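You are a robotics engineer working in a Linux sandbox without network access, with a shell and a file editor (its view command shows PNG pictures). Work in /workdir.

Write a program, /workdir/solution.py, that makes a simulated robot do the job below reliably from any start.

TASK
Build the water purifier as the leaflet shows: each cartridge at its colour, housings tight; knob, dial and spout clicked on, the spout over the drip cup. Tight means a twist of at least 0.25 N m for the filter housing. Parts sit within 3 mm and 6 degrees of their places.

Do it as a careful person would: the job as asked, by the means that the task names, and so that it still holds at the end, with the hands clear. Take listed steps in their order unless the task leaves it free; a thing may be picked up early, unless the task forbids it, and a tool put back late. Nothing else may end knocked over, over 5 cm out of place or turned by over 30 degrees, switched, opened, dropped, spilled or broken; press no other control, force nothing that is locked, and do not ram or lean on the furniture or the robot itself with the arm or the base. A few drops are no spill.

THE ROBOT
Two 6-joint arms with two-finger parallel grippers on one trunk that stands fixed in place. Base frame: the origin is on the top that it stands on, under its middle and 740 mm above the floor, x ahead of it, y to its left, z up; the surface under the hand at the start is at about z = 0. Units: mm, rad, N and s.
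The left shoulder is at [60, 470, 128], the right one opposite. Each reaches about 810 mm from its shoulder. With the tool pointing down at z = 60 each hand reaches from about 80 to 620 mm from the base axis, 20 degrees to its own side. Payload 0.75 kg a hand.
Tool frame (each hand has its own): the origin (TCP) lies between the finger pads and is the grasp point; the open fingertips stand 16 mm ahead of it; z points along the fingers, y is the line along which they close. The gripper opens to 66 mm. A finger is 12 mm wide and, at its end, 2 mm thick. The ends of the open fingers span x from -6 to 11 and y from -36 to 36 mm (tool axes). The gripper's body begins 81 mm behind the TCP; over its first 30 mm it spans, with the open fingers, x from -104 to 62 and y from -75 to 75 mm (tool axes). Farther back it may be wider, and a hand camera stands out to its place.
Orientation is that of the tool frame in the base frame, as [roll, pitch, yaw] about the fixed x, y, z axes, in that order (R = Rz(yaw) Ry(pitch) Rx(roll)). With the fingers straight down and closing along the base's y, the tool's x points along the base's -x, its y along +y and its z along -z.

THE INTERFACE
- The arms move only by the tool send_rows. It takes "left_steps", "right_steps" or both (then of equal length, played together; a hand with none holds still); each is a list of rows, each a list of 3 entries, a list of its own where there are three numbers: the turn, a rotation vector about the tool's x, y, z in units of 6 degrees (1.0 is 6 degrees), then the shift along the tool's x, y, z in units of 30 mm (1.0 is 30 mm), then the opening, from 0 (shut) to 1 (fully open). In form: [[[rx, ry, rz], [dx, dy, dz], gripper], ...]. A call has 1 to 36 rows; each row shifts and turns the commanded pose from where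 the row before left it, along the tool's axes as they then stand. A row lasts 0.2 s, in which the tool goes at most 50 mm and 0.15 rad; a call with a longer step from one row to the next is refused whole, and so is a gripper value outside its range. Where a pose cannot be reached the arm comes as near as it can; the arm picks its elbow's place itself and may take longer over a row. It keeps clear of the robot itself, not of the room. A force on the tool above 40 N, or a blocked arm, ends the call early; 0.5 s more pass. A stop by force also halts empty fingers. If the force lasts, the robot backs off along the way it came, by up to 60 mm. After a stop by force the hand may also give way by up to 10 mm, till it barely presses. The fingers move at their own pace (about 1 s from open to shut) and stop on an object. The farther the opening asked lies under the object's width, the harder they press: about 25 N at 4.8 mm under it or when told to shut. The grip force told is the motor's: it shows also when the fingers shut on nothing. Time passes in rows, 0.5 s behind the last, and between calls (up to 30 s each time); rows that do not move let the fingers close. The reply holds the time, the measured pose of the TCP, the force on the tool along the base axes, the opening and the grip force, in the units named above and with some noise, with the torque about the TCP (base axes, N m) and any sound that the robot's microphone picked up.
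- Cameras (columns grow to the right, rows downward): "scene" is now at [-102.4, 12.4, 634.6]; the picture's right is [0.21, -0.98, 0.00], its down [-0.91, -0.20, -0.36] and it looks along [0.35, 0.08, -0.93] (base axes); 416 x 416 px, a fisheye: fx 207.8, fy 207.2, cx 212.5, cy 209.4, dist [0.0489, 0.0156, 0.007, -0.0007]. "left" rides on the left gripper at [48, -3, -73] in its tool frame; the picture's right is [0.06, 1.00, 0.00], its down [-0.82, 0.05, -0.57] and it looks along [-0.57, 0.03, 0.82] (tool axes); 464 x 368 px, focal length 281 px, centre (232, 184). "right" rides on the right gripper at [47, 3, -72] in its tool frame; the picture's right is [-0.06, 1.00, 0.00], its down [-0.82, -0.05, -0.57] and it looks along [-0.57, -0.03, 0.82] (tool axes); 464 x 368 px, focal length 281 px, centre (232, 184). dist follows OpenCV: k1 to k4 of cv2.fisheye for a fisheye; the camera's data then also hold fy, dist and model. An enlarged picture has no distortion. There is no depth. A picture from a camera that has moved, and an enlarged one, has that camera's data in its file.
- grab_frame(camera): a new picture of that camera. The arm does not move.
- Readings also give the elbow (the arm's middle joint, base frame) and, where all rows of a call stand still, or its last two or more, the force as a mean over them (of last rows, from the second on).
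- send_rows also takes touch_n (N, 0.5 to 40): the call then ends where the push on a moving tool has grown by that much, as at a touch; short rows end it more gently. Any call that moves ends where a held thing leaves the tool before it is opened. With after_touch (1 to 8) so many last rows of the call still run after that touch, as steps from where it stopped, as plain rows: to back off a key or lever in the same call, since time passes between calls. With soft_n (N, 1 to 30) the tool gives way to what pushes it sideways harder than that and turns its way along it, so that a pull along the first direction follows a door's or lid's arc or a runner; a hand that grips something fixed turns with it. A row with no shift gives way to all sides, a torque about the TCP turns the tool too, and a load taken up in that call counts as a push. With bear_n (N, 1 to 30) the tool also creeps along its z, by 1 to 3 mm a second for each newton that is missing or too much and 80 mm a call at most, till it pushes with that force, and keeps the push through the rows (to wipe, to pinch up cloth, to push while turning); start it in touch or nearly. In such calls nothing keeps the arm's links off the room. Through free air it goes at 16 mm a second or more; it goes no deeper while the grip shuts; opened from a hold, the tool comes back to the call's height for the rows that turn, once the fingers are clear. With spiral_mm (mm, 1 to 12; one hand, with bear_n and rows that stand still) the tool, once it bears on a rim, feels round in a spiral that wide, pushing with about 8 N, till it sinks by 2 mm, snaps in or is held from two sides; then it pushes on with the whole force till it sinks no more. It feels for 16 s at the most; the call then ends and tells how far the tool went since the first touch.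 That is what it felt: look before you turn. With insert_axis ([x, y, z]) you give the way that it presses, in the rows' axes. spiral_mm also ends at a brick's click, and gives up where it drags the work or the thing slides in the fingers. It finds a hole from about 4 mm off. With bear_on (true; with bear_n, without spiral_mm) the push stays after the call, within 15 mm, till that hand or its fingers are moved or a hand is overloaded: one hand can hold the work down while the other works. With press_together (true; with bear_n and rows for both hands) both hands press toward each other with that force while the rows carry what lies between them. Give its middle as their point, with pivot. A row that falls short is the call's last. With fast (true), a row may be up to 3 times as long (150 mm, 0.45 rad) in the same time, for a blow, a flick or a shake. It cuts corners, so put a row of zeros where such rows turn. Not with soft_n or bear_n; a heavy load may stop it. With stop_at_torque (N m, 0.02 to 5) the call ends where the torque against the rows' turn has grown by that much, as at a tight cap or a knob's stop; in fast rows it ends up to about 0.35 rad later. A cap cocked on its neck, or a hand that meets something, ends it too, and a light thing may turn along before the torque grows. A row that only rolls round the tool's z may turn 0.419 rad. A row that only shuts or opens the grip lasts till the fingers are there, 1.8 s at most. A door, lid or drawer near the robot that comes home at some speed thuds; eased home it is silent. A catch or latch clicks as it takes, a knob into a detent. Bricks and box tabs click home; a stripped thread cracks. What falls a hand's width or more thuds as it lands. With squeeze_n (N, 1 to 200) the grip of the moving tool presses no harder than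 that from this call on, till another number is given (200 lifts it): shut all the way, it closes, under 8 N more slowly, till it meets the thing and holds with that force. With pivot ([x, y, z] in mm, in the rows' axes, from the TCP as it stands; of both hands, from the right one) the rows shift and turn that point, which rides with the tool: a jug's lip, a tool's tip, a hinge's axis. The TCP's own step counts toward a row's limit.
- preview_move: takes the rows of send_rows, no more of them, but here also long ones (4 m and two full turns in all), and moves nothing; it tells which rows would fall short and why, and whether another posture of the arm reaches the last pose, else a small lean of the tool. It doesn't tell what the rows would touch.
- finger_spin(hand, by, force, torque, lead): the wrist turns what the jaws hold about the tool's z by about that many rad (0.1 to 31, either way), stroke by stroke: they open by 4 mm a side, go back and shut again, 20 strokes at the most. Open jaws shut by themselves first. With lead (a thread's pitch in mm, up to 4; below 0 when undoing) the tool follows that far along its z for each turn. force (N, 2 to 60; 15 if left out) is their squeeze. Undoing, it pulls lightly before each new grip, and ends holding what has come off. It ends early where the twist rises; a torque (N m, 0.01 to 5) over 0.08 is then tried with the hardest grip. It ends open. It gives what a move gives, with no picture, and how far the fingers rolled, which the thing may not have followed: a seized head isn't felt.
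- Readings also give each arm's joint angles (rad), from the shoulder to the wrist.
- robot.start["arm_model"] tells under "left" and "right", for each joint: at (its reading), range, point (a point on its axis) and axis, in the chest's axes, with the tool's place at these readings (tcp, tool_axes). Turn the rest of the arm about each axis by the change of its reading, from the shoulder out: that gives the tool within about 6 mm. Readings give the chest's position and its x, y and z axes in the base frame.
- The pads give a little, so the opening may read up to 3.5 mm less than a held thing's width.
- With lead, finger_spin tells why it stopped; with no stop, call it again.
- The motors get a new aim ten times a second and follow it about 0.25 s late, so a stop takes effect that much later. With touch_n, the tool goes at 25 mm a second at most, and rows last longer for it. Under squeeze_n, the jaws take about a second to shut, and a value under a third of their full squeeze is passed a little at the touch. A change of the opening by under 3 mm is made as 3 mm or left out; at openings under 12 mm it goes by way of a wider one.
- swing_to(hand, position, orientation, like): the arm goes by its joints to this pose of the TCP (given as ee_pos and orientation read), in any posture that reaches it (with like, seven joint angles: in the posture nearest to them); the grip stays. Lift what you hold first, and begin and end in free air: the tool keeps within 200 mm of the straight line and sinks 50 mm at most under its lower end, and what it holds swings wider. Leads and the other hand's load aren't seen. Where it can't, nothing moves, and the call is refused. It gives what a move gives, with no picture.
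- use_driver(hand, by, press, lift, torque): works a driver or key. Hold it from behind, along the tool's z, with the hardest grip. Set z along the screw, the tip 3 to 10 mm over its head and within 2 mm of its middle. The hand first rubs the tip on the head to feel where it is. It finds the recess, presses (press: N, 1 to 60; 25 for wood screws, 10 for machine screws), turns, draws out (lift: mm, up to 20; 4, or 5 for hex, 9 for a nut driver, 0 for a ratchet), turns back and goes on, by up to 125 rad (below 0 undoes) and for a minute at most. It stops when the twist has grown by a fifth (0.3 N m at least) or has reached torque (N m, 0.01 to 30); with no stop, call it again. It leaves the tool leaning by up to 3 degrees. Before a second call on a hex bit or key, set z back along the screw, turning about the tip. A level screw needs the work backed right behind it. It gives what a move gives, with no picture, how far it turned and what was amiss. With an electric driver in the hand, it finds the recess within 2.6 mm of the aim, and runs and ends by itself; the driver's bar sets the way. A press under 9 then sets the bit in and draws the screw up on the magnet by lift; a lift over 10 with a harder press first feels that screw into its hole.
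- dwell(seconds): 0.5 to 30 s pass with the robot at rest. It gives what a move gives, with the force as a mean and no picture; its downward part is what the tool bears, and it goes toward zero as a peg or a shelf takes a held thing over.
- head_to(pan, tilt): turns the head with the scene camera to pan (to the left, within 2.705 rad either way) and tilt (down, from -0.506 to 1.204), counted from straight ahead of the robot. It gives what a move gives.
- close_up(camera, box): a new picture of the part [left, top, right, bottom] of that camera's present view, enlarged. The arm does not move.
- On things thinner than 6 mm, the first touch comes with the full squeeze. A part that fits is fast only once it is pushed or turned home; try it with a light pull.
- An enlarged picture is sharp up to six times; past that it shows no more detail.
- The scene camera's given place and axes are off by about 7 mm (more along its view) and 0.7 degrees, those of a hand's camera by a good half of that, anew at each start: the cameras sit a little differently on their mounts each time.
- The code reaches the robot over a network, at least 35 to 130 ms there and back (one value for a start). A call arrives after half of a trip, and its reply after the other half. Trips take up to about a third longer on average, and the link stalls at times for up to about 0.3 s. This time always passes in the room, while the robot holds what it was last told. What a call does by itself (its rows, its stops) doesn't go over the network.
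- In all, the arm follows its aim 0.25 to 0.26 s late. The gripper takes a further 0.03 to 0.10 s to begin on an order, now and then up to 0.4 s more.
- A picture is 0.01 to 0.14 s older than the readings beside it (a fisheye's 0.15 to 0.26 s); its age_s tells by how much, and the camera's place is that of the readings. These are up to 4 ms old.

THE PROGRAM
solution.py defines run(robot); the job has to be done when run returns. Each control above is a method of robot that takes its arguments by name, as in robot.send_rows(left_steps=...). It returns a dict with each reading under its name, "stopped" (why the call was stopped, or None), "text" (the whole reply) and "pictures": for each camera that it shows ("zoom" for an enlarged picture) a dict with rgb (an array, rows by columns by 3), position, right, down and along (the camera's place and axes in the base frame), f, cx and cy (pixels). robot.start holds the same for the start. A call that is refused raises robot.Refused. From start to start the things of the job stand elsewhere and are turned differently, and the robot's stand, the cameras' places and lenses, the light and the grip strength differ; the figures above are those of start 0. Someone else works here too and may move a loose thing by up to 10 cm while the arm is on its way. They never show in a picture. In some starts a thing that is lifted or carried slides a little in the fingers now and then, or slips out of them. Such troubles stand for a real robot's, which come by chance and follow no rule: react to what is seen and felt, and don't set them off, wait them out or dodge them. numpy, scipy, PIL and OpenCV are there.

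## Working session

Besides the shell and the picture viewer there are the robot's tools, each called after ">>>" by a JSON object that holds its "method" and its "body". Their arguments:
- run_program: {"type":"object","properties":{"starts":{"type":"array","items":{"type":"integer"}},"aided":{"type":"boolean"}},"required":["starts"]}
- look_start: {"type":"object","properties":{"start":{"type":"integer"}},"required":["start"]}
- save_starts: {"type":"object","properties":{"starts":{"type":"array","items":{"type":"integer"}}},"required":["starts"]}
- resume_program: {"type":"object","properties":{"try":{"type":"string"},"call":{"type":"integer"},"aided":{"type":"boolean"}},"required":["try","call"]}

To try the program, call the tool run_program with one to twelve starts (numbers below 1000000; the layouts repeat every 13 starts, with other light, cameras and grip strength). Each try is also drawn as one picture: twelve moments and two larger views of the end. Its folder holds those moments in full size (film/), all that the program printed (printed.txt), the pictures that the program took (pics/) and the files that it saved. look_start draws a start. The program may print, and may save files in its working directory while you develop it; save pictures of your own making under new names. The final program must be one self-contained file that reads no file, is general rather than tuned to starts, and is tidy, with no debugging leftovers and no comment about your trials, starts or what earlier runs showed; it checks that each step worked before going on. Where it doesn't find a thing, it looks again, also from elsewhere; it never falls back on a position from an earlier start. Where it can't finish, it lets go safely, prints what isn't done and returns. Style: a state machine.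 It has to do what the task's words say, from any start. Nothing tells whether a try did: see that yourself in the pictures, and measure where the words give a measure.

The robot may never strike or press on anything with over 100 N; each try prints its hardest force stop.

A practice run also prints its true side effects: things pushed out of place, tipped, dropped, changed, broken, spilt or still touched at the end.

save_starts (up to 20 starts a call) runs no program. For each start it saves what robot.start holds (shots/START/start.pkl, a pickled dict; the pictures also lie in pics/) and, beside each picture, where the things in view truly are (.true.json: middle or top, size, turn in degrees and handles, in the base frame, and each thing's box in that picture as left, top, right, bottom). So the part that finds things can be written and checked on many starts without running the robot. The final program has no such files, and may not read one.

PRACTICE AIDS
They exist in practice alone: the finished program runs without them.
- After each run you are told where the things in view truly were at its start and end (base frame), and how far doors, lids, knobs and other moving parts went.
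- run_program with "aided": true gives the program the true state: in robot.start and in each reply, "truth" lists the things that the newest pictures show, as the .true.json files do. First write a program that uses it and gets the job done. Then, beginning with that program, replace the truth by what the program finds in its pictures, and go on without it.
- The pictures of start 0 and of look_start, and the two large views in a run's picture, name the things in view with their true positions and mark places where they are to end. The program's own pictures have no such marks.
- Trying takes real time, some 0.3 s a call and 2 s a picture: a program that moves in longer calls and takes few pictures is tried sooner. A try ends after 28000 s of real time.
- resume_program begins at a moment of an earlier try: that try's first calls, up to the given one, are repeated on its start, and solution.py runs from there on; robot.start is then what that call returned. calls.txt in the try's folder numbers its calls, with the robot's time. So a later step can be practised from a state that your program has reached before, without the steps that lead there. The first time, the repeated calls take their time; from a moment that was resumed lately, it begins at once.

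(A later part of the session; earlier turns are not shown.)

```bash
cd /workdir/runs; grep -h -E "grasp err" 0*_start14/log.txt | awk '$5<8' | cut -c1-100; grep -h -E "^grip found" 0*_start14/log.txt | cut -c1-120 | awk '!s[$0]++' | tail -60; tail -30 027_start14/printed.txt | cut -c1-300
```

```text
grasp err 0.6 opening 4.4 force 32.3 shift [-0.21  0.23  0.22]
grasp err 0.8 opening 4.4 force 31.6 shift [-0.95  0.12  0.48]
grasp err 0.6 opening 4.7 force 32.2 shift [-0.24 -0.22 -0.06]
grasp err 1.0 opening 0.0 force 25.2 shift [-0.89 -0.94  0.25]
grip found 0.97 vis 0.72 [-0.02 -0.49  0.01 -0.52  0.07 -0.49] opening 38.5
grip found 0.83 vis 0.71 [-0.08  1.35  0.01  0.5  -0.05  0.57] opening 38.5
grip found 0.10 vis 0.79 [-0.65 -3.29  0.33 -1.15  1.69 -4.26] opening 52.3
grip found 0.11 vis 0.79 [ 1.23 -1.14 -0.47  0.14 -0.15 -0.54] opening 52.3
grip found 0.12 vis 0.76 [ 0.37 -1.03 -0.08 -0.12  0.74  0.69] opening 48.4
grip found 0.11 vis 0.81 [ 0.35  0.34 -0.12  0.24  0.16 -0.28] opening 54.3
grip found 0.91 vis 0.59 [ 2.46  0.77 -0.29  0.21  0.89 -1.39] opening 4.4
grip found 0.95 vis 0.59 [-0.16  0.33 -0.66 -0.22 -1.68 -0.81] opening 4.4
grip found 0.87 vis 0.58 [0.43 0.12 0.2  0.09 0.78 0.31] opening 4.4
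grip found 0.76 vis 0.57 [ 0.3   0.15  0.03  0.28 -0.13 -0.31] opening 4.4
grip found 0.67 vis 0.56 [-1.36 -0.15  1.09  0.29  0.17 -0.02] opening 4.4
grip found 0.94 vis 0.57 [ 1.25  0.16 -0.53 -0.46  0.27 -1.01] opening 4.4
grip found 0.97 vis 0.56 [ 0.1   0.09 -0.14  0.1  -0.45 -0.14] opening 4.4
grip found 0.91 vis 0.57 [ 0.52 -0.01 -0.32 -0.13 -0.08 -0.29] opening 4.4
grip found 0.71 vis 0.54 [ 0.08  0.24 -0.09  0.21  0.03  0.3 ] opening 4.4
grip found 0.81 vis 0.56 [-0.73 -0.27  0.32 -0.18  0.27  0.2 ] opening 4.4
grip found 0.97 vis 0.57 [ 1.47  0.19  0.08 -0.35  1.45 -0.23] opening 4.7
grip found 0.94 vis 0.58 [-0.3   0.03 -0.32 -0.15 -1.5  -1.18] opening 4.7
grip found 0.89 vis 0.56 [ 0.3  -0.1  -0.29 -0.12 -0.03  0.03] opening 4.4
grip found 0.82 vis 0.56 [ 0.06  0.02  0.35 -0.41  1.02  0.22] opening 4.4
grip found 0.91 vis 0.56 [ 0.52  0.18 -0.4   0.41 -0.88 -0.51] opening 4.4
grip found 0.95 vis 0.77 [-0.05 -0.01  0.   -0.03 -0.41  0.58] opening 38.2
grip found 0.81 vis 0.77 [ 0.05  0.09 -0.    0.04 -0.64  0.48] opening 38.2
grip found 0.97 vis 0.78 [ 0.26 -0.17  0.   -0.24 -0.65  0.61] opening 38.5
grip found 0.80 vis 0.78 [-0.19  1.09  0.    0.32 -0.44  1.11] opening 38.5
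grip found 0.98 vis 0.73 [-0.15 -0.45  0.03 -0.55  0.04 -0.4 ] opening 38.5
grip found 0.83 vis 0.73 [-0.17  1.18  0.    0.51 -0.61  0.92] opening 38.5
grip found 0.85 vis 0.92 [-0.07 -0.1  -0.04  0.27 -0.06 -0.08] opening 53.6
grip found 0.66 vis 0.90 [-0.32  3.04 -0.32  0.6   0.7   5.45] opening 53.3
grip found 0.83 vis 0.26 [-0.15  0.47  0.28  0.37 -0.09  0.17] opening 53.6
grip found 0.83 vis 0.88 [-0.39 -0.23 -0.   -0.04  0.19  0.2 ] opening 52.8
grip found 0.81 vis 0.29 [ 0.04  1.01  0.31 -2.77  0.53  1.72] opening 53.6
grip found 0.90 vis 0.64 [-0.04 -0.91 -0.02  0.01 -0.35  0.37] opening 53.3
grip found 0.67 vis 0.73 [ 0.04  1.08  0.02  1.06 -0.08  1.53] opening 39.0
grip found 0.67 vis 0.73 [ 0.01  0.46  0.01  0.02 -0.66 -1.21] opening 39.0
grip found 0.76 vis 0.66 [-0.1   0.59 -0.02  0.27 -0.38  0.87] opening 28.9
grip found 0.75 vis 0.66 [ 0.02  0.16  0.   -0.01  0.12  0.42] opening 28.9
grip found 0.78 vis 0.85 [ 0.49 -0.04  0.44  0.41 -0.5  -0.28] opening 53.6
grip found 0.75 vis 0.83 [ 0.69 -0.15  0.62 -0.07 -0.5  -0.32] opening 53.0
grip found 0.77 vis 0.85 [-0.78 -3.92 -0.74 -0.97  0.21 -0.63] opening 53.0
grip found 0.90 vis 0.75 [ 0.04 -0.45  0.05 -0.84 -0.57 -0.72] opening 45.0
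grip found 0.70 vis 0.75 [ 0.1   0.48 -0.06  0.68  1.21  1.65] opening 45.0
grip found 0.79 vis 0.80 [-0.2  -0.4   0.08  0.2  -0.15  1.52] opening 34.3
grip found 0.70 vis 0.80 [-0.07 -0.06  0.03 -0.06  0.01  0.05] opening 34.3
grip found 0.76 vis 0.84 [ 0.54 -0.25  0.49  0.11 -0.58 -0.22] opening 53.0
grip found 0.78 vis 0.86 [-0.52 -4.42 -0.52 -1.11  0.37 -1.19] opening 53.0
grip found 0.92 vis 0.74 [-0.01 -0.87  0.03 -0.72 -0.39 -0.62] opening 45.0
grip found 0.78 vis 0.75 [ 0.03  0.47 -0.04 -0.17  0.53  2.37] opening 45.0
grip found 0.80 vis 0.80 [-0.42 -0.04  0.18  0.31 -0.01 -0.49] opening 34.3
grip found 0.74 vis 0.80 [-0.12 -0.03  0.06  0.39  0.16 -0.05] opening 34.3
grip found 0.50 vis 0.45 [ 1.19  0.28 -0.69 -2.26 -2.25  2.46] opening 9.1
grip found 0.41 vis 0.43 [ 0.16  0.81 -0.07  0.08 -0.64  1.1 ] opening 9.1
grip found 0.78 vis 0.85 [ 0.45 -0.22  0.39  0.21 -0.57 -0.33] opening 53.0
grip found 0.75 vis 0.86 [-0.45 -6.12 -0.47 -1.62  0.38 -1.61] opening 53.0
grip found 0.90 vis 0.74 [ 0.06 -0.56  0.04  0.18 -0.23 -0.78] opening 45.0
grip found 0.72 vis 0.75 [-0.06 -0.19 -0.07 -0.44  0.58  2.45] opening 45.0
grip found 0.80 vis 0.80 [ 0.21 -0.21 -0.11 -1.12 -0.29  3.41] opening 33.8
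grip found 0.70 vis 0.80 [-0.02 -0.01  0.01  0.03  0.04  0.54] opening 33.8
grip found 0.25 vis 0.50 [-0.56 -2.24  0.01 -2.68 -0.71 -0.09] opening 0.0
grip found 0.05 vis 0.51 [-1.14  0.91  0.12 -0.75  1.97  0.4 ] opening 0.0
```

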